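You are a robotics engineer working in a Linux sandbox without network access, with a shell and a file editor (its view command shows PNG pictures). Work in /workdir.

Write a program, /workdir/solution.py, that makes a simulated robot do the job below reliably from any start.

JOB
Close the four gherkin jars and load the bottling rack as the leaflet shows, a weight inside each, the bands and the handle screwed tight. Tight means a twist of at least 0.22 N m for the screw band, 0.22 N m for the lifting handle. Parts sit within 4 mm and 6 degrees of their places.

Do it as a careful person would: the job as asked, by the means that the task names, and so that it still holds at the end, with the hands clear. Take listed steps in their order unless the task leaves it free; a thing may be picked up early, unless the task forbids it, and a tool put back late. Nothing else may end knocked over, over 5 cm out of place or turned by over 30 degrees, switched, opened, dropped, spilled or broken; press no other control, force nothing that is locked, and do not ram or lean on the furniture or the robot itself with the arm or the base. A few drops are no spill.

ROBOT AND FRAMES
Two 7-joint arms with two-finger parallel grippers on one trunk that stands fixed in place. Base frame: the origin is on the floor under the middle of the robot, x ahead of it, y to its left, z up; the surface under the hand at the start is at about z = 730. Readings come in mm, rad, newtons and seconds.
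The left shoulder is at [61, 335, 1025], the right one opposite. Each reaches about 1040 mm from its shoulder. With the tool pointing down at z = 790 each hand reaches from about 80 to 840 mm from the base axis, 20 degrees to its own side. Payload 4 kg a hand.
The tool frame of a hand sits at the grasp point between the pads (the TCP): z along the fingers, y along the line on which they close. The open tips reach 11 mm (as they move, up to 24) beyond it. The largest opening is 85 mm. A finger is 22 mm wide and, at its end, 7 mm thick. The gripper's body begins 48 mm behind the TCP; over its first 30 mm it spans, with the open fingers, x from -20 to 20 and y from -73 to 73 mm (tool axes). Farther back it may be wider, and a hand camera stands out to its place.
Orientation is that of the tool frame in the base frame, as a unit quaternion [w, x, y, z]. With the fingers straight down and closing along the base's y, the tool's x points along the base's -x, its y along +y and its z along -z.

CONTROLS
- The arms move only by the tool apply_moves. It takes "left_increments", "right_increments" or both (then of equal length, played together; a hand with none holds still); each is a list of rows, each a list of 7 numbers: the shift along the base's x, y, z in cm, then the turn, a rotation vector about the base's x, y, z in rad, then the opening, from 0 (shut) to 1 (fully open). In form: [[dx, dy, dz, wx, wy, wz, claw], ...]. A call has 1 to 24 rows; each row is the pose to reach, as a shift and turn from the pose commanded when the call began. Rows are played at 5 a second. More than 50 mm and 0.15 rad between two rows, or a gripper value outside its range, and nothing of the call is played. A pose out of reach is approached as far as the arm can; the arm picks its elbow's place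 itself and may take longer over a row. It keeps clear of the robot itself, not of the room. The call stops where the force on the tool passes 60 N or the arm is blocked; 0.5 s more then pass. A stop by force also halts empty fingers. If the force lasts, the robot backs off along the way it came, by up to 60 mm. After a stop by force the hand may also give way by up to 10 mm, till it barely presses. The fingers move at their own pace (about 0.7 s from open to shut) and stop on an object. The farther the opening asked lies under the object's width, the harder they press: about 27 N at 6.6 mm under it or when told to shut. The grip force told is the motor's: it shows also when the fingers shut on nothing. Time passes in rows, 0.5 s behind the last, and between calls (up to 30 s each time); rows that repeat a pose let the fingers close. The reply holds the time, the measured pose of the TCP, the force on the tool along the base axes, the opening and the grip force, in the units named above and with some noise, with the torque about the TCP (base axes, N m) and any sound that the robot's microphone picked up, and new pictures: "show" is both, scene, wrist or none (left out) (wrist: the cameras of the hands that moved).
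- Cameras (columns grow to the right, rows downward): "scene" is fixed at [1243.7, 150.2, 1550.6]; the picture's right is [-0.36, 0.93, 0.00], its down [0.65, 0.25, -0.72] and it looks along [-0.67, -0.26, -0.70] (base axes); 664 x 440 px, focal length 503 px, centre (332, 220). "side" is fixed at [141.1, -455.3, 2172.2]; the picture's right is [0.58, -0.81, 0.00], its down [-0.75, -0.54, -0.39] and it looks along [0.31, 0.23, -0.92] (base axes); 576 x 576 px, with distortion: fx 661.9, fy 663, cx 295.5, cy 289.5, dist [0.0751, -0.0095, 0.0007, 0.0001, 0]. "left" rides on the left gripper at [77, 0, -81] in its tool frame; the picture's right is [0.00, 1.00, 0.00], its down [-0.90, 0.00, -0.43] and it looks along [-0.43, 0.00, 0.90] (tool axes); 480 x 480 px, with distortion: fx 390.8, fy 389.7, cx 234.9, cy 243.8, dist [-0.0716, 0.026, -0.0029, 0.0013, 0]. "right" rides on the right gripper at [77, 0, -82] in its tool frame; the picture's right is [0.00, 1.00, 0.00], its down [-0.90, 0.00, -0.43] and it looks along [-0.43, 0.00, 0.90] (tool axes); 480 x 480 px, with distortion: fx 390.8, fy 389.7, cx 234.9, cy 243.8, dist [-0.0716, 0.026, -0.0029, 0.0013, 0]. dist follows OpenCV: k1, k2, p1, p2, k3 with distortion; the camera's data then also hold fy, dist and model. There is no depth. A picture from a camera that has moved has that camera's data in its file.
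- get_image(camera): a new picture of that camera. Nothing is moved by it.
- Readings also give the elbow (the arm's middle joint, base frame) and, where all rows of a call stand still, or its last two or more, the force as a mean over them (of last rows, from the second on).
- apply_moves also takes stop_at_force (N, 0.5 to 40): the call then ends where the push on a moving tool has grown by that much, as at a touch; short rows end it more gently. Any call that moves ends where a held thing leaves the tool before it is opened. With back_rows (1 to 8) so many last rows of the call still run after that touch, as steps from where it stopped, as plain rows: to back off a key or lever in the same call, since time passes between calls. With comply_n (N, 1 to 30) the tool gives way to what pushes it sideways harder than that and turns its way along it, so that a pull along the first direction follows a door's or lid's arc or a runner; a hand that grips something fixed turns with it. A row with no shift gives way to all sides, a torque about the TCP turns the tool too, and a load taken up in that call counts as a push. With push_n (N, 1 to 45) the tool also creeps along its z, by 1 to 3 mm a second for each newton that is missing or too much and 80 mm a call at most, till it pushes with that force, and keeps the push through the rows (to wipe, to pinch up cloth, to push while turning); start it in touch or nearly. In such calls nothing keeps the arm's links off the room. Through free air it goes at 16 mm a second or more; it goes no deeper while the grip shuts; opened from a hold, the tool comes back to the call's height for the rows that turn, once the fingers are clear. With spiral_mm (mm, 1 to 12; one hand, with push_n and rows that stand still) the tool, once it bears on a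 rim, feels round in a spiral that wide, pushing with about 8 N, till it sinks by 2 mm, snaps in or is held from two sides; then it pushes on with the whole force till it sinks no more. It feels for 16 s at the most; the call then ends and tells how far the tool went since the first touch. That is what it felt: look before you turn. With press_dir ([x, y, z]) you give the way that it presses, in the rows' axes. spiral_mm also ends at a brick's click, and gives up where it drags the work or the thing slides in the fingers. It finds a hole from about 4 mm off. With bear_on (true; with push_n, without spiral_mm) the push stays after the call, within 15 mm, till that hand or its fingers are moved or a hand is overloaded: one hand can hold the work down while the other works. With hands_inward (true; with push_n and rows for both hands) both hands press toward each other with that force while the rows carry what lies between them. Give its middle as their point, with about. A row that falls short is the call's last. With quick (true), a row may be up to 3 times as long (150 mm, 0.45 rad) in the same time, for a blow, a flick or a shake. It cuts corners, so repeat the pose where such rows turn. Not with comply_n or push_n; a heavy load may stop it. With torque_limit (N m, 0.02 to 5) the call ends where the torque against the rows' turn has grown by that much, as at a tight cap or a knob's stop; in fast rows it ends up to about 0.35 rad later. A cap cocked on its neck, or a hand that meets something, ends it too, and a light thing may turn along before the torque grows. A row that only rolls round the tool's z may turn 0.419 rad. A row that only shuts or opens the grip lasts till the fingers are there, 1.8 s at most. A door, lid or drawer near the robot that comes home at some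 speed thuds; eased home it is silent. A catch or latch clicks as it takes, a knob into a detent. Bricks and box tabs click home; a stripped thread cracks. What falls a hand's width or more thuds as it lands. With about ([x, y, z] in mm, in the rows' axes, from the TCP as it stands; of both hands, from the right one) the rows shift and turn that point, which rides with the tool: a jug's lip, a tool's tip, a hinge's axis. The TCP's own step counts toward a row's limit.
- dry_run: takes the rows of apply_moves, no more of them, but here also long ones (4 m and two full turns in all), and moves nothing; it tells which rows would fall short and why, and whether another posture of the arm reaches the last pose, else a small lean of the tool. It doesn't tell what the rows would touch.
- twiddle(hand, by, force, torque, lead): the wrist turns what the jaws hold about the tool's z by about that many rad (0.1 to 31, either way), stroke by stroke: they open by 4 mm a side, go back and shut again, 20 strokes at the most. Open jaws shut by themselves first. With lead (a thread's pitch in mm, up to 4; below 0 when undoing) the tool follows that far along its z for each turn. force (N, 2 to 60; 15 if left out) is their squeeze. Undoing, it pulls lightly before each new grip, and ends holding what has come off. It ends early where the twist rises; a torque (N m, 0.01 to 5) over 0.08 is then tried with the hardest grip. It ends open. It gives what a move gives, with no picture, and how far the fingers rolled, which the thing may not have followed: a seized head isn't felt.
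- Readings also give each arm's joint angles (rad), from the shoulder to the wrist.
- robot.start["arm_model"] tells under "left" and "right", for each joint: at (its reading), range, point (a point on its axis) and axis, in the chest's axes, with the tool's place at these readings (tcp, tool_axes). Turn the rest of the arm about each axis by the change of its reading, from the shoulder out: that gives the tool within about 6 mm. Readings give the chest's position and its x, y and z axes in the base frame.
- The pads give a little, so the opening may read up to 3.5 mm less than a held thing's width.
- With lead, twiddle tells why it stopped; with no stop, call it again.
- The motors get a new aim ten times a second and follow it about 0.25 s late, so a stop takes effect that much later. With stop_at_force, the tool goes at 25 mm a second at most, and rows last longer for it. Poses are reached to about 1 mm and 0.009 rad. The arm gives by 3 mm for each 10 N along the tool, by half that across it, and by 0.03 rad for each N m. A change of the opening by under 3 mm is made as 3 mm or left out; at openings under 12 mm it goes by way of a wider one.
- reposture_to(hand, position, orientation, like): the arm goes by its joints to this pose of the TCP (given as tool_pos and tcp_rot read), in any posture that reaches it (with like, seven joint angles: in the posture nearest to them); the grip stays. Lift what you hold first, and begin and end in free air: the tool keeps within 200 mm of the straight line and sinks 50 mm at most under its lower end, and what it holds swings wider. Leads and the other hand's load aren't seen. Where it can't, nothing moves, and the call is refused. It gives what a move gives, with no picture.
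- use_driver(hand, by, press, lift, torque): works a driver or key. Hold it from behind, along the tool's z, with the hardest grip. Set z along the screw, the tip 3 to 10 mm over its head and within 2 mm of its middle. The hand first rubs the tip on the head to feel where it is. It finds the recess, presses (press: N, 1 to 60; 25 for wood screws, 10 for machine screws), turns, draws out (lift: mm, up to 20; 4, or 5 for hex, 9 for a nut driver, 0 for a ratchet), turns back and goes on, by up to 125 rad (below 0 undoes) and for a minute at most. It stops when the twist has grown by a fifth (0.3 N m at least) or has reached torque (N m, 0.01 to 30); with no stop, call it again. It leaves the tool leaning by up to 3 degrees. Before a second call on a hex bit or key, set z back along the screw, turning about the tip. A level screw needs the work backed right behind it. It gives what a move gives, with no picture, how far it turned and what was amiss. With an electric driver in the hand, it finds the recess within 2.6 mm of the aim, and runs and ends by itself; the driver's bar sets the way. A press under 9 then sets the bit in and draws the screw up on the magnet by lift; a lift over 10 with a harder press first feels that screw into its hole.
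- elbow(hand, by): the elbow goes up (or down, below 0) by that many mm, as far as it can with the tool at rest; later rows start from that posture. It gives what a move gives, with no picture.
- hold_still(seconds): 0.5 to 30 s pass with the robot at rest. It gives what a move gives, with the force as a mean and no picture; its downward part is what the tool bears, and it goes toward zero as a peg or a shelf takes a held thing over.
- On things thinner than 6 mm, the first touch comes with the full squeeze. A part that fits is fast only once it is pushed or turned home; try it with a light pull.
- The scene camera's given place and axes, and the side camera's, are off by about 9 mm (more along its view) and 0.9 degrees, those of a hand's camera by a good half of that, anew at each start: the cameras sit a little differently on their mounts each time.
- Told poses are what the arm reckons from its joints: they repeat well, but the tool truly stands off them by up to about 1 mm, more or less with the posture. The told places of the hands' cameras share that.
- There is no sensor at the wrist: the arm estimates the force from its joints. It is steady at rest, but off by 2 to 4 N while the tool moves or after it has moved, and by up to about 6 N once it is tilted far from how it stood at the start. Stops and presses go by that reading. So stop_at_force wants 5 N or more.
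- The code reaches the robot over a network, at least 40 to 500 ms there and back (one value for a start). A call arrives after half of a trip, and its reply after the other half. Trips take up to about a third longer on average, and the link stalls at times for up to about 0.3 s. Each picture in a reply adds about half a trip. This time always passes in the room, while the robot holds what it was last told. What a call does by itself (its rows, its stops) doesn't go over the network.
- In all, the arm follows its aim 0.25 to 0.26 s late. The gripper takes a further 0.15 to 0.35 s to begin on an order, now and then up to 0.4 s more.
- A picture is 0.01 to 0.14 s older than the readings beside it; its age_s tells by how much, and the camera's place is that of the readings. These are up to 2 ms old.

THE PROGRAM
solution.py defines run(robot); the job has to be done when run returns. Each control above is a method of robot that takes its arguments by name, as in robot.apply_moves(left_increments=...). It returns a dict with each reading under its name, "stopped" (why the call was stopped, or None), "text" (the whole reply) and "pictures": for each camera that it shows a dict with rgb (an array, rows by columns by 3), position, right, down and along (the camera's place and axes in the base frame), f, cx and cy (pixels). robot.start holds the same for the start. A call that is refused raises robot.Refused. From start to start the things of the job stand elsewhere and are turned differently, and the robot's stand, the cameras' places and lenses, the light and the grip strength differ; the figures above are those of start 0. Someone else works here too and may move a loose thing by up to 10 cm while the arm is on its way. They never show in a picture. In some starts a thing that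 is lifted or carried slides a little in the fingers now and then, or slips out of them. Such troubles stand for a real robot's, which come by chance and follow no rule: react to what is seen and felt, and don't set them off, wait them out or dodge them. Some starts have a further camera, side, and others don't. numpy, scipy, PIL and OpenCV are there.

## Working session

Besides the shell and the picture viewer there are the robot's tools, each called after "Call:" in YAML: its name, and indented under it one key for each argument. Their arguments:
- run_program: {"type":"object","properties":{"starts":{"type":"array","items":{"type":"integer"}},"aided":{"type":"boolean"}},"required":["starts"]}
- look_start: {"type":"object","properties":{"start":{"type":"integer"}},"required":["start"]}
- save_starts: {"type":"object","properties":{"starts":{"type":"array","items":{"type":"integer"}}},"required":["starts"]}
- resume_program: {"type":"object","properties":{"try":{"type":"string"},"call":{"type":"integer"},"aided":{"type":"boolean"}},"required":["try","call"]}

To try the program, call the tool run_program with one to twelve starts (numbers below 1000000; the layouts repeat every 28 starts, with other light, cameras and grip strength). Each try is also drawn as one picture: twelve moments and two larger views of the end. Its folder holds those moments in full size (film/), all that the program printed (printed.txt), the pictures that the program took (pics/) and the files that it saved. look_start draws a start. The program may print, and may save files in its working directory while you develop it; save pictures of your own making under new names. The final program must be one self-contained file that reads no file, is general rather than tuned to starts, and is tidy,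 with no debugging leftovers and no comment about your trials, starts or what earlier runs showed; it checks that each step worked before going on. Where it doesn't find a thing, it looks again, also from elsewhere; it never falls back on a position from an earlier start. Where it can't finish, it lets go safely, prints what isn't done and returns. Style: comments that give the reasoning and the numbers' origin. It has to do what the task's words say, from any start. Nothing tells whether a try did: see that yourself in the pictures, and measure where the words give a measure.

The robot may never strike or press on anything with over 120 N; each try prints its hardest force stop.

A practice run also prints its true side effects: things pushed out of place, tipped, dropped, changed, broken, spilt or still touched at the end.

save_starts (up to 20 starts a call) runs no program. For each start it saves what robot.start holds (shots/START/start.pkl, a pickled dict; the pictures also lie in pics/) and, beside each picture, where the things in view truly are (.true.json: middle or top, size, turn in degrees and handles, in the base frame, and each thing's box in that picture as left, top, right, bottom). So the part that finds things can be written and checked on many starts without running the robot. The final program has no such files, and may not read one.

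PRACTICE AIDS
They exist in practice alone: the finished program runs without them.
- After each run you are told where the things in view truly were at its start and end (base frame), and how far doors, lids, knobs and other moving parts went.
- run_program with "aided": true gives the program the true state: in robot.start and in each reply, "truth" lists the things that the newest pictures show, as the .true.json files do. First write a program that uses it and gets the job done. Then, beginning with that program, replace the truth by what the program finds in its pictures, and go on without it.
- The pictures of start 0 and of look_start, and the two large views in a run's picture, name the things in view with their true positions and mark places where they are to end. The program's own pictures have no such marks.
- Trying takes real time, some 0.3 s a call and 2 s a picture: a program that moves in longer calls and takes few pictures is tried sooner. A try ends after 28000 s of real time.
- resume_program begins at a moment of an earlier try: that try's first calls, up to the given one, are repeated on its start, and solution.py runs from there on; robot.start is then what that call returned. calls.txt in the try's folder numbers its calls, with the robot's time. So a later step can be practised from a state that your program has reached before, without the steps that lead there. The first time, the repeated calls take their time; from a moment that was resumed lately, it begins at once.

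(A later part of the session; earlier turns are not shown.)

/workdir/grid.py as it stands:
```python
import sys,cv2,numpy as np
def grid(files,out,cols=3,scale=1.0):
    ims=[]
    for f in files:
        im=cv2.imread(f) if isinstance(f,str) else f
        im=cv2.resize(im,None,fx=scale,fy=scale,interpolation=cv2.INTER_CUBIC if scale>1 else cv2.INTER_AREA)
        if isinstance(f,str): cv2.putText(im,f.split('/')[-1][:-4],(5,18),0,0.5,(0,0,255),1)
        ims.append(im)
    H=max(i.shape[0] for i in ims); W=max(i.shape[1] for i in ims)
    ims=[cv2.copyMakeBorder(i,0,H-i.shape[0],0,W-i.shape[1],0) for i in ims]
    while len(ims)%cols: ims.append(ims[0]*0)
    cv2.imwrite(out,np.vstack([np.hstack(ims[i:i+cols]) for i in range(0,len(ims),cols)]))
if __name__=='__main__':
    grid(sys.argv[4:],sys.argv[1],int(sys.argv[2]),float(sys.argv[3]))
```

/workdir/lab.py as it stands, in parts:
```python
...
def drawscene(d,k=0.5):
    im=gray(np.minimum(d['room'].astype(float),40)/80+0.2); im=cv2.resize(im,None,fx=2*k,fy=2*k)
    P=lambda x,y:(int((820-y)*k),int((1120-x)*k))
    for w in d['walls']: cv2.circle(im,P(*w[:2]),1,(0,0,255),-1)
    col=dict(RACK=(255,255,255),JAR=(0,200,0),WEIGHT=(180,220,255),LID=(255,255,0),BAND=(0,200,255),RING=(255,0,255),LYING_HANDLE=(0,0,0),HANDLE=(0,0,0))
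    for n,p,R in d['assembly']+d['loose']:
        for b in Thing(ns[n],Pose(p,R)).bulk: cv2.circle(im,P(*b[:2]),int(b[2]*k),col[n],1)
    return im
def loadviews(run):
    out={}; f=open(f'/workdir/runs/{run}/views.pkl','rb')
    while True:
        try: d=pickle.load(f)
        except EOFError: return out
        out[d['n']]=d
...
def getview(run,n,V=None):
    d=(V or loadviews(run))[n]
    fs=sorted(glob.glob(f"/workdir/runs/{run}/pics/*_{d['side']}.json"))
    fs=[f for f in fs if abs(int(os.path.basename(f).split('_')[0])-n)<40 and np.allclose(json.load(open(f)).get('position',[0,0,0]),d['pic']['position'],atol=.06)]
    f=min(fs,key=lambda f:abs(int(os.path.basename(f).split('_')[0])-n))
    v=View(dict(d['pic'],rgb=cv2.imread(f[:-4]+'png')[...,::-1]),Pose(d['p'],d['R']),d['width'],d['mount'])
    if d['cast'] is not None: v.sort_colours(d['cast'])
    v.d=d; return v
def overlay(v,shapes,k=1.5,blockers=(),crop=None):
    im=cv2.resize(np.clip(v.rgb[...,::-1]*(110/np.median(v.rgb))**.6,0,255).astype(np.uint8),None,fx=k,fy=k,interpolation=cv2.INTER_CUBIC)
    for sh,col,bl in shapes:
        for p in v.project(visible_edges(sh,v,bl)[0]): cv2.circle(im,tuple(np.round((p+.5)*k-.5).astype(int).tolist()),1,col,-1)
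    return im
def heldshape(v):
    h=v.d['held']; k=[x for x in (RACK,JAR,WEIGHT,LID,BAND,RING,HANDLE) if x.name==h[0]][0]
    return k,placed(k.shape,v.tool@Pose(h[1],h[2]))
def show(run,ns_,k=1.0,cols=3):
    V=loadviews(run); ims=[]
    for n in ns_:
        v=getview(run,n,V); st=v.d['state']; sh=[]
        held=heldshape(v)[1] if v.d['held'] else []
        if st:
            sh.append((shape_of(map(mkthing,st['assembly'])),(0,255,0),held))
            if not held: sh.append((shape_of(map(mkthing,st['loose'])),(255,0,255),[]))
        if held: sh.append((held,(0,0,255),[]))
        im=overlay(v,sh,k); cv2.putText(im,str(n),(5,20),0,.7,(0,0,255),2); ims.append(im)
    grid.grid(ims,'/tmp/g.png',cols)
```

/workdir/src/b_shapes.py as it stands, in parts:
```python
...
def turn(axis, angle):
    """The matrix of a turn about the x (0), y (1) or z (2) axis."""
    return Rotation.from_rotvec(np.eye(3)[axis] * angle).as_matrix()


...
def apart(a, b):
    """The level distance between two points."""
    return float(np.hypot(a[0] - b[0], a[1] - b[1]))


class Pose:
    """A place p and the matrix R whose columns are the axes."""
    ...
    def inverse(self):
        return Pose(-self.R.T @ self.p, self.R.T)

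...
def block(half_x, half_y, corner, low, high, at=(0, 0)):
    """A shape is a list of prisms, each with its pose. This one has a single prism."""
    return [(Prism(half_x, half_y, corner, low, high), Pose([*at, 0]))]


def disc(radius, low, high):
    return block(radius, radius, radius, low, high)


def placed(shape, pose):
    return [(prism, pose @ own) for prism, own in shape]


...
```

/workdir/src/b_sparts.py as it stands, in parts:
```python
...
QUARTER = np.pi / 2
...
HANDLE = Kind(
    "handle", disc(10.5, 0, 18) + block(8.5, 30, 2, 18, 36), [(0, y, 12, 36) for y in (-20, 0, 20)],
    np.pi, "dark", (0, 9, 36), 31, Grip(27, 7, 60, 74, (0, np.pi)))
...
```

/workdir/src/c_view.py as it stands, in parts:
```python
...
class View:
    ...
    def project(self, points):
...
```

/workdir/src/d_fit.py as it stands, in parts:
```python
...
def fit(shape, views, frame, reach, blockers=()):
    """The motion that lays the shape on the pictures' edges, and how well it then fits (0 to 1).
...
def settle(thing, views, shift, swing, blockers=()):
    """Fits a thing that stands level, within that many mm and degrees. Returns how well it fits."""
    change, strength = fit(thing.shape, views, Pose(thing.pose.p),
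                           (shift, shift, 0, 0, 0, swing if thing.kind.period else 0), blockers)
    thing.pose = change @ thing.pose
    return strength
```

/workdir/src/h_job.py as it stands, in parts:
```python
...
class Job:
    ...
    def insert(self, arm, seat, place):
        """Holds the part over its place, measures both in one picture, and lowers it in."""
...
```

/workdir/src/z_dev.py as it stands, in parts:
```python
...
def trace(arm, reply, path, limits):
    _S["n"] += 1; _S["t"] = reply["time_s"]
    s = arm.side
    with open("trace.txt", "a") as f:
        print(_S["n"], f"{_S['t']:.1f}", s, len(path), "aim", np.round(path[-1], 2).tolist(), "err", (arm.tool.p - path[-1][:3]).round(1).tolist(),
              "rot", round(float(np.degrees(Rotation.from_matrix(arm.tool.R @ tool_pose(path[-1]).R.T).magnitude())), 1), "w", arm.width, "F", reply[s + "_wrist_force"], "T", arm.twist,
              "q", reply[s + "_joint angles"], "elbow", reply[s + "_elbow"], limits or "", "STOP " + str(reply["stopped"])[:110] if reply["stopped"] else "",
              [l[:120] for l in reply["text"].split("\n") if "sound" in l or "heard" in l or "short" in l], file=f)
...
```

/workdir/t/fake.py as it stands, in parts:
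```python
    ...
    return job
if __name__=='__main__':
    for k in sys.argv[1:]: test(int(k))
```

Call:
run_program:
  starts: [0,1,14]

```text
start 0: the program ran to its end; ended at 946 s after 337 calls; force stops 0; side effects: none; picture: runs/015_start0/film.png
truly, at the start (base frame, mm): bottling rack middle [519.0, -120.0, 799.0], turned 88.0 degrees; square gherkin jar middle [624.0, 374.0, 775.0], turned 163.0 degrees; pickle weight middle [395.0, 230.0, 740.0], turned -73.0 degrees; glass lid middle [352.0, 307.0, 736.0], turned 178.0 degrees; square gherkin jar middle [724.0, -77.0, 775.0], turned -79.0 degrees; pickle weight middle [362.0, 110.0, 740.0], turned -123.0 degrees; glass lid middle [524.0, 294.0, 736.0], turned -13.0 degrees; square gherkin jar middle [742.0, 59.0, 775.0], turned -74.0 degrees; pickle weight middle [382.0, -16.0, 740.0], turned -157.0 degrees; glass lid middle [438.0, 68.0, 736.0], turned 91.0 degrees; square gherkin jar middle [817.0, 188.0, 775.0], turned 109.0 degrees; pickle weight middle [693.0, 287.0, 740.0], turned -150.0 degrees; glass lid middle [614.0, 252.0, 736.0], turned -89.0 degrees; hold-down ring middle [432.0, -439.0, 739.0], turned 166.0 degrees; screw band middle [372.0, -103.0, 741.0], turned -4.0 degrees; screw band middle [692.0, -289.0, 741.0], turned 37.0 degrees
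truly, at the end (base frame, mm): bottling rack middle [511.0, -86.0, 799.0], turned 86.0 degrees; square gherkin jar middle [460.0, -130.0, 782.0], turned 177.0 degrees; pickle weight middle [555.0, -136.0, 809.0], turned 9.0 degrees; glass lid middle [560.0, -41.0, 827.0], turned 14.0 degrees; square gherkin jar middle [467.0, -36.0, 782.0], turned -93.0 degrees; pickle weight middle [460.0, -131.0, 809.0], turned -74.0 degrees; glass lid middle [460.0, -130.0, 827.0], turned -2.0 degrees; square gherkin jar middle [555.0, -137.0, 782.0], turned -93.0 degrees; pickle weight middle [559.0, -41.0, 809.0], turned 123.0 degrees; glass lid middle [555.0, -137.0, 827.0], turned 134.0 degrees; square gherkin jar middle [560.0, -41.0, 782.0], turned -3.0 degrees; pickle weight middle [467.0, -37.0, 809.0], turned 171.0 degrees; glass lid middle [467.0, -36.0, 827.0], turned -119.0 degrees; hold-down ring middle [511.0, -85.0, 845.0], turned 176.0 degrees; screw band middle [555.0, -137.0, 824.0], turned 159.0 degrees; screw band middle [460.0, -130.0, 824.0], turned -166.0 degrees
The rack is loaded, with the bands and the handle tight.

start 1: the program ran to its end; ended at 698 s after 213 calls; force stops 0; side effects: none; picture: runs/015_start1/film.png
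truly, at the start (base frame, mm): bottling rack middle [799.0, -82.0, 799.0], turned 97.0 degrees; square gherkin jar middle [468.0, -21.0, 775.0], turned 106.0 degrees; pickle weight middle [451.0, -199.0, 740.0], turned -166.0 degrees; glass lid middle [480.0, 225.0, 736.0], turned -142.0 degrees; square gherkin jar middle [641.0, 50.0, 775.0], turned 97.0 degrees; pickle weight middle [621.0, 141.0, 740.0], turned -26.0 degrees; glass lid middle [560.0, -250.0, 736.0], turned 50.0 degrees; square gherkin jar middle [841.0, 273.0, 775.0], turned -144.0 degrees; pickle weight middle [655.0, 250.0, 740.0], turned -27.0 degrees; glass lid middle [560.0, 221.0, 736.0], turned 78.0 degrees; square gherkin jar middle [740.0, 366.0, 775.0], turned 56.0 degrees; pickle weight middle [881.0, 109.0, 740.0], turned 170.0 degrees; glass lid middle [592.0, 374.0, 736.0], turned -39.0 degrees; hold-down ring middle [470.0, -447.0, 739.0], turned -169.0 degrees; screw band middle [693.0, -289.0, 741.0], turned 72.0 degrees; screw band middle [447.0, -308.0, 741.0], turned 74.0 degrees
truly, at the end (base frame, mm): bottling rack middle [572.0, -30.0, 799.0], turned 85.0 degrees; square gherkin jar middle [499.0, 120.0, 775.0], turned 103.0 degrees; pickle weight middle [451.0, -199.0, 740.0], turned -166.0 degrees; glass lid middle [480.0, 225.0, 736.0], turned -142.0 degrees; square gherkin jar middle [701.0, 160.0, 775.0], turned 97.0 degrees; pickle weight middle [621.0, 141.0, 740.0], turned -26.0 degrees; glass lid middle [560.0, -250.0, 736.0], turned 50.0 degrees; square gherkin jar middle [841.0, 273.0, 775.0], turned -144.0 degrees; pickle weight middle [655.0, 250.0, 740.0], turned -27.0 degrees; glass lid middle [560.0, 221.0, 736.0], turned 78.0 degrees; square gherkin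 jar middle [740.0, 366.0, 775.0], turned 56.0 degrees; pickle weight middle [881.0, 109.0, 740.0], turned 170.0 degrees; glass lid middle [592.0, 374.0, 736.0], turned -39.0 degrees; hold-down ring middle [470.0, -447.0, 739.0], turned -169.0 degrees; screw band middle [693.0, -289.0, 741.0], turned 72.0 degrees; screw band middle [447.0, -308.0, 741.0], turned 74.0 degrees
Hitch: the fingers didn't get hold of the jar
Hitch: the rack doesn't slide
Hitch: the rack doesn't slide
Hitch: the rack doesn't slide
Hitch: the rack doesn't slide
Hitch: the rack doesn't slide
Not done: 4 x jar, 4 x weight, 4 x lid, 4 x band, 1 x ring, 1 x handle

start 14: the program ran to its end; ended at 1553 s after 515 calls; force stops 0; side effects: none; picture: runs/015_start14/film.png
truly, at the start (base frame, mm): bottling rack middle [705.0, -103.0, 799.0], turned -84.0 degrees; square gherkin jar middle [739.0, 256.0, 775.0], turned 58.0 degrees; pickle weight middle [610.0, 387.0, 740.0], turned -177.0 degrees; glass lid middle [659.0, 55.0, 736.0], turned 153.0 degrees; square gherkin jar middle [842.0, 234.0, 775.0], turned -6.0 degrees; pickle weight middle [698.0, 432.0, 740.0], turned -72.0 degrees; glass lid middle [487.0, 46.0, 736.0], turned -52.0 degrees; square gherkin jar middle [936.0, 61.0, 775.0], turned 173.0 degrees; pickle weight middle [540.0, 396.0, 740.0], turned -21.0 degrees; glass lid middle [742.0, 343.0, 736.0], turned 43.0 degrees; square gherkin jar middle [628.0, 226.0, 775.0], turned -54.0 degrees; pickle weight middle [532.0, 312.0, 740.0], turned -141.0 degrees; glass lid middle [580.0, 115.0, 736.0], turned -120.0 degrees; hold-down ring middle [581.0, -529.0, 739.0], turned -100.0 degrees; screw band middle [590.0, -290.0, 741.0], turned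 -104.0 degrees; screw band middle [758.0, -311.0, 741.0], turned 39.0 degrees
truly, at the end (base frame, mm): bottling rack middle [590.0, 3.0, 799.0], turned -84.0 degrees; square gherkin jar middle [642.0, -39.0, 782.0], turned 96.0 degrees; pickle weight middle [539.0, 45.0, 809.0], turned 151.0 degrees; glass lid middle [632.0, 54.0, 827.0], turned 107.0 degrees; square gherkin jar middle [539.0, 44.0, 782.0], turned 3.0 degrees; pickle weight middle [632.0, 55.0, 809.0], turned -174.0 degrees; glass lid middle [641.0, -39.0, 827.0], turned -8.0 degrees; square gherkin jar middle [632.0, 54.0, 782.0], turned 96.0 degrees; pickle weight middle [550.0, -50.0, 809.0], turned -21.0 degrees; glass lid middle [549.0, -48.0, 827.0], turned 67.0 degrees; square gherkin jar middle [549.0, -49.0, 782.0], turned 6.0 degrees; pickle weight middle [641.0, -39.0, 809.0], turned -66.0 degrees; glass lid middle [538.0, 44.0, 827.0], turned -167.0 degrees; hold-down ring middle [589.0, 2.0, 845.0], turned -84.0 degrees; screw band middle [539.0, 44.0, 824.0], turned 51.0 degrees; screw band middle [549.0, -49.0, 824.0], turned -113.0 degrees
Hitch: the rack doesn't slide
Hitch: the jar is no longer where it was
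Hitch: the handle doesn't get tight
Hitch: no handle is found
Hitch: no handle is found
Hitch: no handle is found
Not done: 1 x handle
```

```bash
cd /workdir; ls runs | tail -4; cut -c1-170 runs/015_start0/notes.txt | grep -v -E "find|^[0-9]+ [0-9]+ rack" | sed -n '1,200p' | awk 'NR<=8 || NR>=45'
```

```text
014_start1
015_start0
015_start1
015_start14
14 42 mount left [ 1.34  6.63  6.82 -1.02  2.59 -0.25] 0.16
24 73 mount right [-4.94  0.33  0.5  -0.83  1.5   0.44] 0.16
24 73 scene [('rack', 517, -120), ('band', 691, -289), ('band', 589, -490), ('band', 700, -520), ('band', 371, -103), ('lid', 614, 253), ('lid', 525, 295), ('lid', 437, 6
25 90 look rack right 0.68 [ 517.2 -120.1] [-0.1 -0.6] 0.3 lean 0 merit 8.8
32 111 look jar left 0.61 [624.8 374.5] [-0.   0.2] 0.3 lean 0 merit 7.6
36 125 load jar 0.52 [-0.28 -0.81  0.  ] -0.0 slid 0.52 [-0.1 -0.   0.4] 0.1
37 128 insert jar (-47, -47) try 0 proud 0.1
39 131 placed jar 0.61 [ 0.04 -0.11] in rack [-47.  -47.1]
115 344 load lid 0.45 [ 0.34  0.09 -0.  ] 0.0 slid 0.47 [ 0.   0.  -1.3] 15.6
116 346 insert lid (47, -47) try 0 proud 0.9
118 350 placed lid 0.46 [ 0.92 -0.78] in rack [ 47.4 -47.2]
119 355 look lid left 0.56 [524.6 294.7] [ 0.  -0.4] 0.0 lean 0 merit 9.2
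123 366 load lid 0.42 [-0.4  -0.21  0.  ] 0.0 slid 0.44 [1.  0.  0.8] 5.0
124 369 insert lid (-47, -47) try 0 proud 0.0
126 372 placed lid 0.45 [ 0.06 -0.32] in rack [-46.6 -47.3]
127 378 look lid left 0.56 [614.  252.8] [0.1 0.1] 0.0 lean 0 merit 8.3
130 387 load lid 0.42 [-0.22 -0.86  0.  ] 0.0 slid 0.43 [-2.2  0.   4.4] 8.9
131 389 insert lid (-47, 47) try 0 proud 0.6
133 392 placed lid 0.46 [-0.29 -0.11] in rack [-46.8  46.1]
136 406 look lid right 0.57 [350.6 306.6] [-1.3 -1.3] 0.0 lean 0 merit 6.3
140 417 load lid 0.42 [0.74 0.39 0.  ] 0.0 slid 0.47 [-2.   0.   4.3] 7.5
141 420 insert lid (47, 47) try 0 proud 0.0
143 423 placed lid 0.48 [-0.14  0.21] in rack [46.5 46.9]
144 428 look band right 0.76 [ 588.7 -490. ] [ 0.1 -0.3] 0.0 lean 0 merit 8.4
147 438 load band 0.71 [-0.18 -0.17  0.  ] -0.0 slid 0.75 [-0.6 -0.   1.2] 2.6
148 441 insert band (-47, 47) try 0 proud 0.9
149 444 stroke 1.68 of 8.98 False -0.24 54.7 849.1
153 458 stroke 3.88 of 8.98 False 0.0 54.1 847.8
157 469 stroke 6.08 of 8.98 False -0.06 53.1 846.5
161 482 stroke 8.28 of 8.98 False -0.05 54.4 845.2
165 492 stroke 9.96 of 8.98 True -0.21 54.4 844.5
170 496 tight [ 0.   -0.23  0.02  0.08  0.5   0.46] 6
173 500 placed band 0.71 [-0.14  0.33] in rack [-47.   46.4]
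174 506 look band right 0.74 [ 690.9 -288.1] [0.3 0.6] 0.0 lean 0 merit 5.7
177 515 load band 0.66 [-0.06 -0.69  0.  ] -0.0 slid 0.72 [-1.4 -0.   1.7] 1.1
178 518 insert band (-47, -47) try 0 proud 0.8
179 520 stroke 1.15 of 8.98 False -0.17 54.4 850.1
183 531 stroke 3.35 of 8.98 False -0.12 54.7 848.9
187 542 stroke 5.55 of 8.98 False -0.14 54.7 847.8
191 553 stroke 7.75 of 8.98 False -0.1 54.1 846.2
195 564 stroke 9.75 of 8.98 True -0.11 54.1 845.4
201 569 tight [ 0.   -0.11  0.    0.04  0.31  0.45  0.47] -13
204 573 placed band 0.7 [-0.89  0.18] in rack [-47.5 -47.2]
205 579 look band right 0.75 [ 700.7 -520.8] [ 0.4 -0.4] 0.0 lean 0 merit 5.0
208 590 load band 0.68 [0.06 0.25 0.  ] 0.0 slid 0.75 [-1.3 -0.   2. ] 2.9
209 592 insert band (47, 47) try 0 proud -1.1
210 593 stroke 0.16 of 8.98 False -0.06 54.7 850.4
214 604 stroke 2.36 of 8.98 False -0.1 54.4 846.2
218 615 stroke 4.56 of 8.98 False -0.17 53.1 844.9
222 627 stroke 6.76 of 8.98 False -0.1 54.1 843.6
226 639 stroke 8.96 of 8.98 False -0.16 54.7 842.8
230 649 stroke 9.96 of 8.98 True -0.12 53.8 842.5
234 652 tight [ 0.   -0.14  0.33  0.59  0.63] -44
237 656 placed band 0.71 [-0.08  0.86] in rack [46.4 47.8]
238 660 look band right 0.76 [ 371.  -103.7] [-0.1 -0.3] 0.0 lean 0 merit 1.8
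241 670 load band 0.76 [-0.12 -0.69  0.  ] -0.0 slid 0.79 [-1.1 -0.   1.5] 1.4
242 673 insert band (47, -47) try 0 proud 0.6
243 677 stroke 2.16 of 8.98 False -0.12 54.7 848.4
247 689 stroke 4.36 of 8.98 False -0.2 54.7 847.5
251 700 stroke 6.56 of 8.98 False 0.01 54.1 845.7
255 711 stroke 8.76 of 8.98 False -0.22 53.1 844.7
259 722 stroke 9.76 of 8.98 True -0.08 53.1 844.4
262 724 tight [0.   0.15 0.14 0.7 ] -41
265 728 placed band 0.71 [ 0.14 -0.86] in rack [ 47.6 -48. ]
266 733 look ring right 0.78 [ 430.3 -439. ] [-0.3 -0.4] -0.1 lean 0 merit 9.4
269 742 load ring 0.66 [0.12 0.44 0.  ] 0.2 slid 0.67 [0.  0.  0.4] 0.2
270 746 insert ring (0, 0) try 0 proud 0.7
272 749 placed ring 0.66 [-0.07  0.17] in rack [0. 0.]
273 754 elbow left 0.314 [-0.2  0.5 -0.1]
274 761 look handle left 0.54 [569.6  71.2] [ 0.2 -0.3] 7.7 lean 0 merit 7.9
280 772 down handle 0.53 [-1.1 -0.5] 2.8
283 784 look handle right 0.51 [577.4  98.4] [-1.5 -1. ] -2.6 lean 50 merit 0.3
289 797 down handle 0.51 [ 4.1 -0.8] -10.0
292 808 look handle left 0.47 [524.3 101.3] [1.6 1.7] 14.0 lean 0 merit 8.2
295 818 load handle 0.54 [ 0.24 -0.38  0.  ] -0.0 slid 0.61 [-3.6  0.   5.5] 2.6
296 820 insert handle (0, 0) try 0 proud -0.5
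297 824 stroke 2.25 of 25.13 False -0.02 60.2 898.0
301 838 stroke 5.39 of 25.13 False -0.09 60.5 894.3
305 852 stroke 8.53 of 25.13 False 0.05 60.5 894.1
309 868 stroke 11.67 of 25.13 False -0.06 60.5 892.9
313 882 stroke 14.81 of 25.13 False -0.04 60.5 892.5
317 896 stroke 17.96 of 25.13 False 0.0 60.5 891.1
321 910 stroke 21.1 of 25.13 False -0.03 60.5 890.4
325 923 stroke 24.24 of 25.13 False 0.04 60.5 889.5
329 935 stroke 25.47 of 25.13 True -0.41 60.2 889.4
332 937 tight [0.   0.24 0.6  0.58] -22
334 940 placed handle 0.63 [-0.05  0.29] in rack [0. 0.]
```

View /workdir/runs/015_start0/film.png

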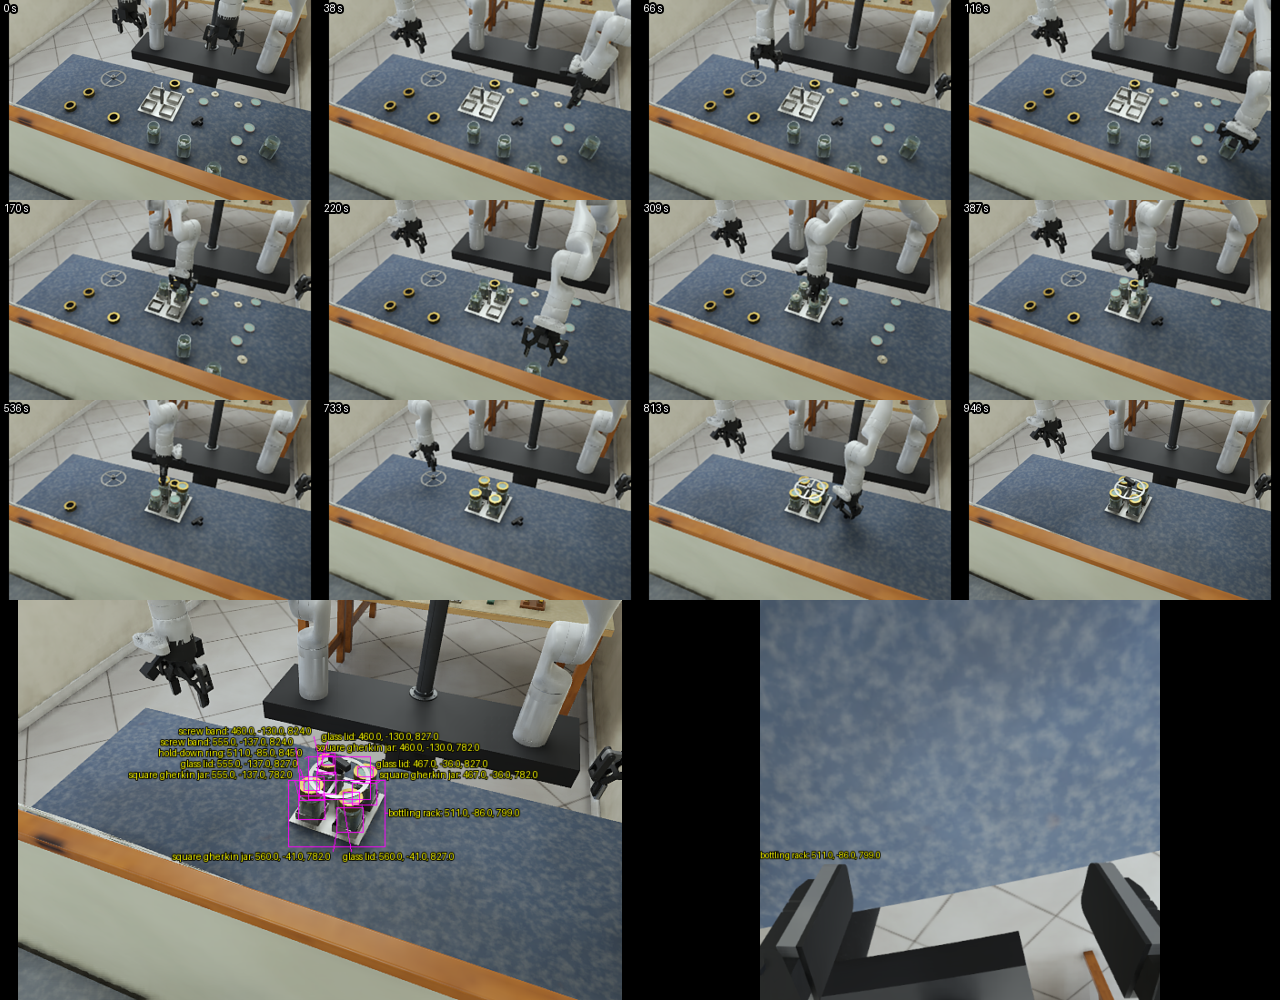

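```bash
cd /workdir; cut -c1-200 runs/015_start1/notes.txt | grep -v -E "find|mount" | head -40; cat > t/tr.py <<'E'
import sys,re
run,a,b=sys.argv[1],int(sys.argv[2]),int(sys.argv[3])
for l in open(f'/workdir/runs/{run}/trace.txt'):
    if a<=int(l.split()[0])<=b:
        l=l.rstrip()
        if len(sys.argv)<5: l=re.sub(r' q \[.*?\] elbow \[.*?\]','',l)
        print(l.replace(' []','').replace('stopped in row','row').replace('stop_at_force','saf')[:int(sys.argv[4]) if len(sys.argv)>4 else 220])
E
grep -n "'stop_at_force': 20" runs/015_start1/trace.txt runs/015_start14/trace.txt runs/015_start0/trace.txt| sed -E 's/ q \[[^]]*\] elbow \[[^]]*\]//' | cut -c1-280
```

```text
24 72 scene [('rack', 799, -82), ('band', 693, -289), ('band', 447, -308), ('band', 683, -429), ('band', 731, -528), ('lid', 561, -250), ('lid', 560, 221), ('lid', 481, 225), ('lid', 592, 374), ('weig
25 91 look jar right 0.67 [468.4 -21. ] [0.3 0.3] 1.7 lean 0 merit 8.8
27 97 HITCH the fingers didn't get hold of the jar
58 193 scene [('rack', 799, -82), ('band', 693, -289), ('band', 682, -428), ('band', 447, -308), ('band', 731, -528), ('lid', 561, -250), ('lid', 560, 221), ('lid', 481, 224), ('lid', 592, 373), ('wei
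58 193 elbow right 0.648 [ 0.1 -0.1  0.6]
59 212 look jar right 0.69 [464.1 -71. ] [-0.2  0.6] -1.2 lean 0 merit 11.7
65 225 down jar 0.67 [-0.5  0. ] -0.8
66 230 look handle right 0.56 [583.9 -79.2] [-0.6 -0.3] -1.5 lean 0 merit 7.7
72 242 down handle 0.54 [-0.5  2.7] -3.4
73 247 look rack right 0.7 [799.2 -81.3] [0.  0.8] -0.5 lean 24 merit 6.2
76 257 HITCH the rack doesn't slide
79 265 elbow left 0.623 [-0.1  0.3  0. ]
86 286 elbow right 0.321 [0.1 0.4 0.4]
93 307 scene [('rack', 760, -74), ('band', 693, -289), ('band', 447, -308), ('band', 682, -429), ('band', 731, -528), ('lid', 560, 220), ('lid', 561, -250), ('lid', 592, 373), ('lid', 481, 225), ('wei
93 307 elbow left 0.356 [-0.2  0.   0.1]
94 322 look jar left 0.63 [641.6  50.1] [-0.2  0.4] -0.9 lean 0 merit 9.8
100 334 down jar 0.62 [ 0.8 -0.3] -0.5
101 338 elbow right 0.44 [-0.3  0.   0. ]
102 345 look rack right 0.71 [759.3 -73.1] [-0.5  0.6] 0.0 lean 12 merit 6.5
105 354 HITCH the rack doesn't slide
129 431 elbow right 0.431 [ 4.4 -1.4  0.5]
136 452 scene [('rack', 735, -66), ('band', 693, -289), ('band', 683, -429), ('band', 447, -308), ('band', 731, -528), ('lid', 481, 224), ('lid', 560, 221), ('lid', 592, 373), ('lid', 561, -250), ('we
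136 452 elbow right 0.517 [ 4.2 -1.4  0.3]
137 472 look rack right 0.72 [734.5 -65.6] [-0.1  0.6] 0.1 lean 12 merit 9.2
140 483 HITCH the rack doesn't slide
143 492 elbow left 0.613 [-0.8 -0.5  0. ]
157 533 scene [('rack', 659, -40), ('band', 693, -289), ('band', 447, -308), ('band', 682, -429), ('band', 731, -528), ('lid', 561, 221), ('lid', 592, 373), ('lid', 561, -250), ('lid', 481, 225), ('we
157 533 elbow right 0.623 [ 3.4 -1.7  0.1]
158 549 look rack right 0.73 [658.1 -39.8] [-0.9  0.5] 0.3 lean 0 merit 11.9
161 559 HITCH the rack doesn't slide
164 567 elbow left 0.194 [-0.7 -0.4  0.3]
171 589 elbow right 0.436 [-0.5 -0.1  0.1]
178 611 elbow left 0.213 [-1.  -0.5  0. ]
185 640 elbow right 0.435 [-0.3 -0.5  0. ]
192 661 scene [('rack', 616, -34), ('band', 693, -289), ('band', 683, -429), ('band', 447, -308), ('band', 731, -528), ('lid', 560, 221), ('lid', 592, 373), ('lid', 561, -250), ('lid', 481, 225), ('we
192 661 elbow right 0.307 [-0.6 -0.2  0.1]
193 680 look rack right 0.73 [615.9 -33.7] [-0.3  0. ] 0.2 lean 0 merit 16.0
196 690 HITCH the rack doesn't slide
runs/015_start1/trace.txt:76:76 256.6 right 20 aim [534.19, -42.01, 835.81, -2.81, 0.42] err [190.3, -30.7, 0.6] rot 0.2 w 0.0 F [1.2, -0.1, 1.5] T -0.08 {'stop_at_force': 20} STOP stopped in row 5 (right hand): the held thing left the tool; the commanded pose is now the measured
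runs/015_start1/trace.txt:105:105 353.8 right 16 aim [557.35, -10.92, 835.2, -2.81, 0.21] err [165.6, -58.2, -3.1] rot 0.5 w 15.6 F [-7.1, 0.4, 2.9] T 0.14 {'stop_at_force': 20} STOP stopped in row 3 (right hand): the force on the tool changed by as much as was asked; the command
runs/015_start1/trace.txt:140:140 483.3 right 15 aim [557.6, -11.46, 835.2, -2.59, 0.21] err [92.2, -33.2, -4.4] rot 1.0 w 15.6 F [-3.9, -0.3, 3.1] T -0.14 {'stop_at_force': 20} STOP stopped in row 7 (right hand): the force on the tool changed by as much as was asked; the command
runs/015_start1/trace.txt:161:161 558.8 right 10 aim [550.0, -30.0, 833.45, -2.78, 0.0] err [39.7, -3.6, 0.6] rot 0.2 w 0.0 F [1.4, -0.2, 0.8] T -0.1 {'stop_at_force': 20} STOP stopped in row 6 (right hand): the held thing left the tool; the commanded pose is now the measured one
runs/015_start1/trace.txt:196:196 689.8 right 7 aim [550.0, -30.0, 833.45, -2.36, 0.0] err [15.7, -6.0, -3.5] rot 0.5 w 16.0 F [-5.4, 0.1, 3.2] T -0.01 {'stop_at_force': 20} STOP stopped in row 5 (right hand): the force on the tool changed by as much as was asked; the commanded p
runs/015_start14/trace.txt:51:51 162.2 right 13 aim [580.0, 0.0, 833.45, -2.82, 0.0] err [114.9, -98.8, -0.7] rot 0.3 w 15.6 F [-4.6, -0.1, 2.1] T -0.08 {'stop_at_force': 20} STOP stopped in row 2 (right hand): the force on the tool changed by as much as was asked; the commanded 
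runs/015_start14/trace.txt:72:72 244.8 right 13 aim [580.0, 0.0, 833.45, -2.82, 0.0] err [-0.8, -1.2, -6.9] rot 0.5 w 15.6 F [0.4, 0.5, -7.6] T 0.16 {'stop_at_force': 20}  []
runs/015_start0/trace.txt:28:28 99.3 right 5 aim [510.0, -80.0, 833.45, -2.76, 0.0] err [0.8, -5.3, -3.5] rot 0.6 w 16.0 F [2.3, -7.6, 1.2] T -0.1 {'stop_at_force': 20}  []
```

```bash
cd /workdir; cut -c1-200 runs/015_start14/notes.txt | grep -E "HITCH|handle|rack [a-z]|tight|elbow" | head -60;  cut -c1-200 runs/015_start14/notes.txt | sed -n '/load handle/,$p' | grep -v find | head -30
```

```text
24 78 find handle [0.58, 0.39, 0.18, 0.12, 0.11, 0.09]
48 153 look rack right 0.7 [ 705.  -103.5] [ 0.3 -0.3] -0.0 lean 0 merit 7.1
51 162 HITCH the rack doesn't slide
68 215 find handle [0.52, 0.42, 0.17, 0.16, 0.14, 0.12]
68 215 elbow right 0.271 [3.5 0.5 1. ]
69 230 look rack right 0.71 [695.6 -98.6] [ 0.2 -0.5] -0.1 lean 0 merit 9.6
83 283 HITCH the jar is no longer where it was
100 332 find handle [0.57, 0.43, 0.16, 0.12, 0.1, 0.1]
232 720 tight [0.   0.04 0.12 0.05 0.55 0.9 ] -35
266 804 not tight [ 0.   -0.04  0.06 -0.02  0.04  0.38  0.32  0.24  0.12  0.06]
272 810 tight [ 0.    0.02 -0.02 -0.04  0.44  0.74] -9
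275 815 elbow right 0.192 [ 0.5 -0.2  0.3]
306 899 tight [ 0.   -0.19 -0.1  -0.01  0.43  0.56] -4
309 904 elbow right -0.209 [-0.7  0.   0.4]
317 927 elbow right 0.258 [0.1 0.1 0.1]
344 1002 tight [ 0.   -0.1  -0.08 -0.04  0.52  0.92] 38
355 1037 look handle right 0.56 [ 649.  -390.1] [ 0.8 -0.9] 0.2 lean 50 merit 5.7
361 1051 down handle 0.51 [ 1.7 -5.6] -10.5
362 1054 look handle right 0.49 [ 640.1 -386.4] [-1.7 -0.2] 9.5 lean 0 merit 5.4
365 1065 load handle 0.57 [-0.12 -0.22 -0.  ] 0.0 slid 0.65 [-6.7 -0.   9.4] 6.4
366 1068 insert handle (0, 0) try 0 proud 1.7
407 1221 HITCH the handle doesn't get tight
424 1273 find handle [0.23, 0.12, 0.11, 0.1, 0.1, 0.09]
424 1273 elbow left 0.405 [-0.4 -0.6 -0.7]
438 1323 find handle [0.25, 0.19, 0.14, 0.11, 0.1, 0.1]
438 1323 HITCH no handle is found
441 1335 elbow left 0.337 [ 0.1 -0.3 -0.2]
455 1380 find handle [0.13, 0.11, 0.1, 0.1, 0.1, 0.09]
455 1380 elbow left 0.309 [-0.2 -0.2 -0.5]
462 1407 elbow right 0.543 [0.3 0.2 0.3]
469 1430 find handle [0.11, 0.11, 0.1, 0.1, 0.1, 0.09]
469 1430 HITCH no handle is found
472 1443 elbow left 0.321 [-0.3 -0.3 -0.6]
479 1466 elbow right 0.606 [ 0.3 -0.3  0.1]
486 1489 find handle [0.15, 0.12, 0.1, 0.1, 0.08, 0.0]
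486 1489 elbow left 0.332 [-0.1 -0.1 -0.4]
493 1517 elbow right 0.614 [-0.4 -0.4  0.1]
500 1539 find handle [0.16, 0.12, 0.11, 0.1, 0.1, 0.09]
500 1539 HITCH no handle is found
365 1065 load handle 0.57 [-0.12 -0.22 -0.  ] 0.0 slid 0.65 [-6.7 -0.   9.4] 6.4
365 1065 rack 0.63 [-0.21  0.05] -0.12
366 1068 insert handle (0, 0) try 0 proud 1.7
367 1070 stroke 1.11 of 25.13 False 0.07 60.0 910.3
371 1086 stroke 4.26 of 25.13 False 0.06 0.0 913.9
375 1100 stroke 7.4 of 25.13 False -0.17 0.0 913.7
379 1115 stroke 10.54 of 25.13 False 0.0 0.0 912.5
383 1130 stroke 13.69 of 25.13 False -0.06 0.0 911.4
387 1146 stroke 16.83 of 25.13 False -0.08 0.0 911.1
391 1161 stroke 19.97 of 25.13 False -0.1 0.0 910.1
395 1176 stroke 23.11 of 25.13 False 0.06 0.0 908.4
399 1191 stroke 26.25 of 25.13 False -0.14 0.0 908.3
403 1206 stroke 29.39 of 25.13 False -0.08 0.0 907.5
407 1221 stroke 32.53 of 25.13 False -0.07 0.0 907.2
407 1221 HITCH the handle doesn't get tight
424 1273 elbow left 0.405 [-0.4 -0.6 -0.7]
438 1323 scene [('rack', 590, 3)] cpu 60
438 1323 HITCH no handle is found
441 1335 elbow left 0.337 [ 0.1 -0.3 -0.2]
455 1380 elbow left 0.309 [-0.2 -0.2 -0.5]
462 1407 elbow right 0.543 [0.3 0.2 0.3]
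469 1430 scene [('rack', 590, 3)] cpu 74
469 1430 HITCH no handle is found
472 1443 elbow left 0.321 [-0.3 -0.3 -0.6]
479 1466 elbow right 0.606 [ 0.3 -0.3  0.1]
486 1489 elbow left 0.332 [-0.1 -0.1 -0.4]
493 1517 elbow right 0.614 [-0.4 -0.4  0.1]
500 1539 scene [('rack', 590, 3)] cpu 90
500 1539 HITCH no handle is found
```

```bash
cd /workdir; python3 - <<'E'
from lab import *
ims=[]
for run,n in [('015_start14',355),('015_start14',361),('015_start14',362),('015_start14',365),('015_start0',274),('015_start0',289),('015_start0',295),('015_start0',334)]:
    v=getview(run,n); st=v.d['state']
    if v.d['held']: sh=heldshape(v)[1]; c=v.tool(v.d['held'][1])
    else:
        t=[t for t in map(mkthing,st['loose']+st['assembly']) if t.kind.name=='handle'][0]; settle(t,[v],9,15); sh=t.shape; c=t.pose.p
    im=overlay(v,[(sh,(0,0,255),[])],1.5); p=(v.project(c+[0,0,20])*1.5).astype(int); im=np.pad(im,((200,200),(200,200),(0,0)))[p[1]+20:p[1]+380,p[0]+10:p[0]+390].copy(); cv2.putText(im,str(n),(5,20),0,.7,(0,0,255),2); ims.append(im)
grid.grid(ims,'/tmp/g.png',4)
E
```

```text
Traceback (most recent call last):
  File "<stdin>", line 4, in <module>
  File "/workdir/lab.py", line 47, in getview
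    f=min(fs,key=lambda f:abs(int(os.path.basename(f).split('_')[0])-n))
ValueError: min() iterable argument is empty
```

View /tmp/g.png

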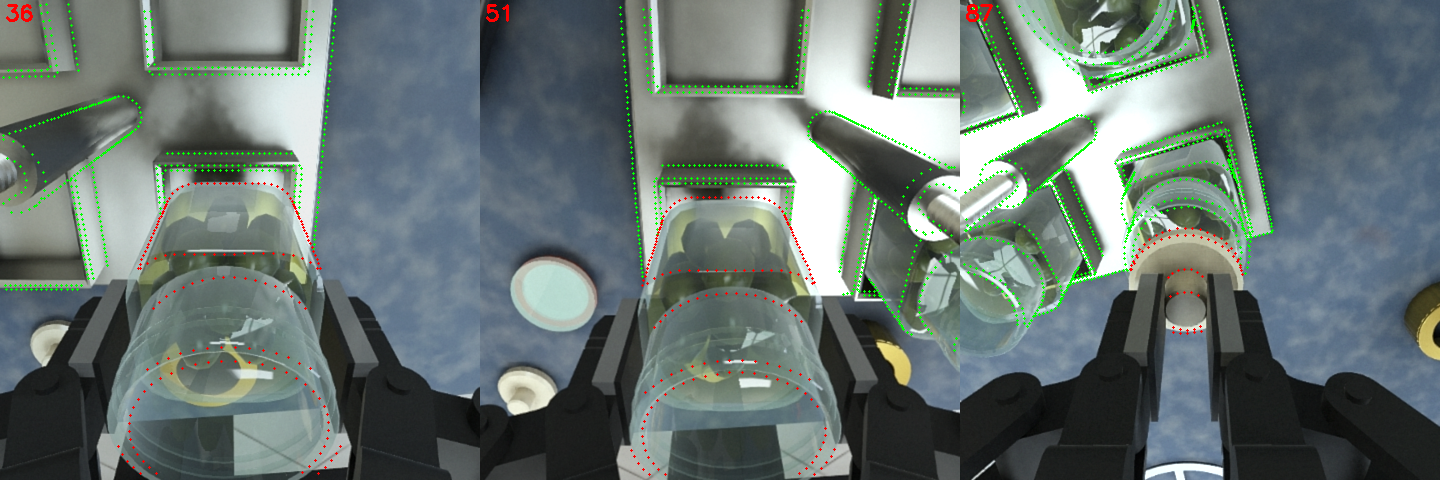

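```bash
cd /workdir; ls runs/015_start14/pics | wc -l; ls runs/015_start14/pics | sed -n '1,6p;$p'; ls runs/015_start14/pics | grep png | cut -d_ -f1 | tr '\n' ' ' | cut -c1-900; echo; tail -2 runs/015_start14/calls.txt | cut -c1-200; ls runs/015_start14; df -h /workdir | tail -1
```

```text
382
000_left.json
000_left.png
000_right.json
000_right.png
000_scene.json
000_scene.png
571_right.png
000 000 000 000 007 008 010 011 013 014 015 017 018 021 023 024 026 027 029 030 031 033 036 045 046 054 055 063 067 076 077 078 080 081 082 085 086 087 089 090 091 095 102 104 108 112 113 118 119 120 121 122 124 126 127 128 129 131 132 134 141 142 146 149 150 157 158 162 165 166 173 174 177 181 182 185 188 190 194 197 198 202 205 206 209 213 214 217 220 221 226 229 230 233 237 238 241 244 247 250 282 283 286 324 326 329 361 364 370 372 376 403 404 407 410 411 418 419 422 471 472 473 474 475 476 478 479 480 481 482 483 486 488 489 490 491 492 494 495 496 497 498 499 505 506 507 508 510 511 513 514 515 516 517 518 521 522 523 524 525 526 529 530 531 532 534 535 541 542 543 544 545 546 549 550 551 552 553 554 557 559 560 561 562 563 566 567 568 569 570 571 

514 1551.1 s apply_moves
515 1552.7 s apply_moves
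calls.txt
film
film.png
notes.txt
pics
printed.txt
scene1.pkl
scene2.pkl
scene3.pkl
scene4.pkl
scene5.pkl
scene6.pkl
solution.py
trace.txt
views.pkl
/dev/vda        252G  2.1G   80G   3% /
```

```bash
cd /workdir; sed -i 's/abs(int(os.path.basename(f).split(._.)\[0\])-n)<40/-5<int(os.path.basename(f).split("_")[0])-n<120/' lab.py; cat > t/crop.py <<'E'
from lab import *
def crop(run,n,name,k=1.5,half=185,fitit=True):
    v=getview(run,n); st=v.d['state']
    if v.d['held']: sh=heldshape(v)[1]; c=v.tool(v.d['held'][1])
    else:
        t=min([t for t in map(mkthing,st['loose']+st['assembly']) if t.kind.name==name],key=lambda t:apart(t.pose.p,v.tool.p))
        if fitit: settle(t,[v],9,15)
        sh=t.shape; c=t.pose.p
    im=overlay(v,[(sh,(0,0,255),[])],k); p=(v.project(c+[0,0,15])*k).astype(int); im=np.pad(im,((600,600),(600,600),(0,0)))[p[1]+600-half:p[1]+600+half,p[0]+600-half:p[0]+600+half].copy(); cv2.putText(im,str(n),(5,20),0,.7,(0,0,255),2); return im
if __name__=='__main__':
    name=sys.argv[1]; k=float(sys.argv[2]); ims=[]
    for a in sys.argv[3:]:
        run,ns_=a.split(':'); ims+=[crop(run,int(n),name,k) for n in ns_.split(',')]
    grid.grid(ims,'/tmp/g.png',4)
E
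python3 t/crop.py handle 1.6 015_start14:355,361,362,365 015_start0:274,289,295,334
```

```text
(no output)
```

View /tmp/g.png

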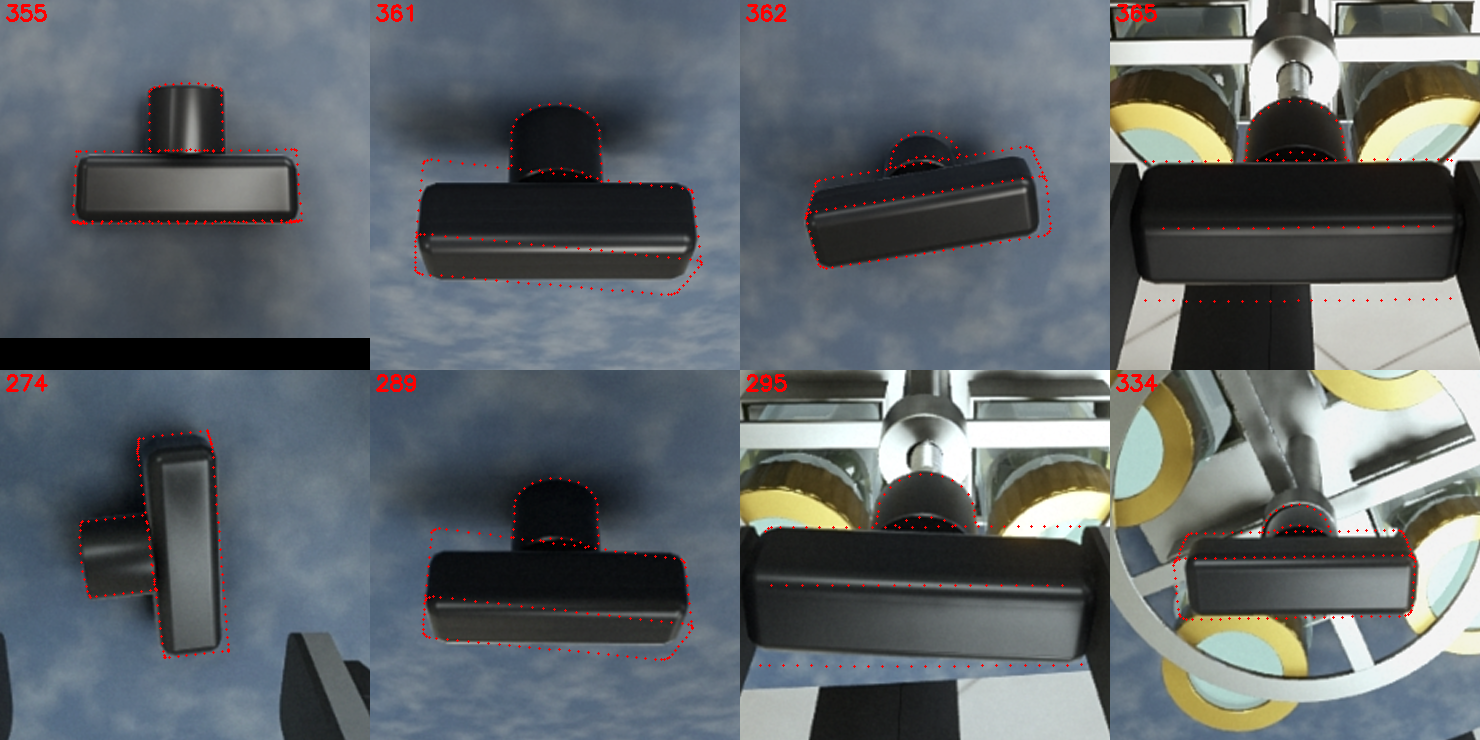

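```bash
cd /workdir; nproc; cat > t/tune.py <<'E'
import sys; sys.path.insert(0,'t')
from lab import *
def items(runs,name):
    for run in runs:
        V=loadviews(run)
        for l in open(f'runs/{run}/notes.txt'):
            w=l.split()
            if w[2] in('look','load','down','placed') and w[3]==name:
                n=int(w[0])
                if w[2]=='placed': n=max(k for k in V if k<=n)
                if n not in V: continue
                v=getview(run,n,V)
                if w[2]=='load': yield 'load',v,v.tool@Pose(*v.d['held'][1:]),heldshape(v)[0]
                else:
                    ts=[t for t in map(mkthing,v.d['state']['assembly' if w[2]=='placed' else 'loose']) if t.kind.name==name]
                    t=min(ts,key=lambda t:apart(t.pose.p,v.tool.p))
                    if float(w[5] if w[2]=='look' else w[4])>.4: yield w[2],v,t.pose,t.kind
def tune(its,make,x,steps=(1,.5,.25),swing=0):
    its=[list(i) for i in its]
    def sc(x,upd=False,reach=1.5):
        out=[]
        for it in its:
            tag,v,pose,kind=it
            ch,s=fit(placed(make(x,kind),pose),[v],Pose(pose.p),(reach,reach,0,0,0,swing*reach*(tag!='load'))); out.append(s)
            if upd: it[2]=ch@pose
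        return np.array(out)
    x=np.array(x,float); s0=sc(x,True,5); best=s0.mean(); print('start',best.round(3))
    for st in steps:
        for rep in range(3):
            imp=False
            for i in range(len(x)):
                for d in (st,-st):
                    y=x.copy(); y[i]+=d; s=sc(y).mean()
                    if s>best+5e-4: best,x,imp=s,y,True; break
            best=sc(x,True,4).mean()
            if not imp: break
    s=sc(x); print(x,best.round(3),{t:(np.mean([a for a,i in zip(s,its) if i[0]==t]).round(2).item(),np.min([a for a,i in zip(s,its) if i[0]==t]).round(2).item()) for t in {i[0] for i in its}})
    return x,its
def slid(its,make,x):
    for tag,v,pose,kind in its:
        if tag=='load':
            pinch=Pose(pose([0,0,kind.grip.height]),v.tool.R); ch,s=fit(placed(make(x,kind),pose),[v],pinch,(7,1,7,0,0,0)); print((pinch.inverse()@ch@pinch).p.round(1),round(s,2),end=' ')
    print()
E
cat > /tmp/a.py <<'E'
import sys; sys.path.insert(0,'t')
from tune import *
its=list(items(['015_start0','015_start14','015_start1','014_start1'],'handle')); print([(i[0],i[3] is HANDLE) for i in its])
def make(x,kind):
    sh=disc(x[0],x[1],x[5])+block(x[2],x[3],x[4],x[5],x[6])
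    return sh if kind is HANDLE else placed(sh,Pose([27,0,x[7]],turn(1,-QUARTER)))
x,its=tune(its,make,[10.5,0,7.5,29,2,19,35,9.5],swing=3); slid(its,make,x)
E
time python3 /tmp/a.py; python3 t/crop.py lid 1.5 015_start0:115,118,119,123 015_start14:$(grep -E "(load|placed) lid" runs/015_start14/notes.txt | head -4 | cut -d' ' -f1 | paste -sd,)
```

```text
2
[('look', False), ('down', False), ('look', False), ('down', True), ('look', True), ('load', True), ('placed', True), ('look', False), ('down', True), ('look', True), ('load', True), ('look', False), ('down', False), ('look', False), ('down', False)]
start 0.651
[10.5   1.    7.25 29.    3.   19.   35.   11.5 ] 0.663 {'down': (0.66, 0.61), 'look': (0.65, 0.6), 'load': (0.68, 0.64), 'placed': (0.75, 0.75)}
[ 1.4  0.3 -2.3] 0.65 [-0.6 -0.   0.8] 0.74 
real	0m12.901s
user	0m24.531s
sys	0m0.168s
```

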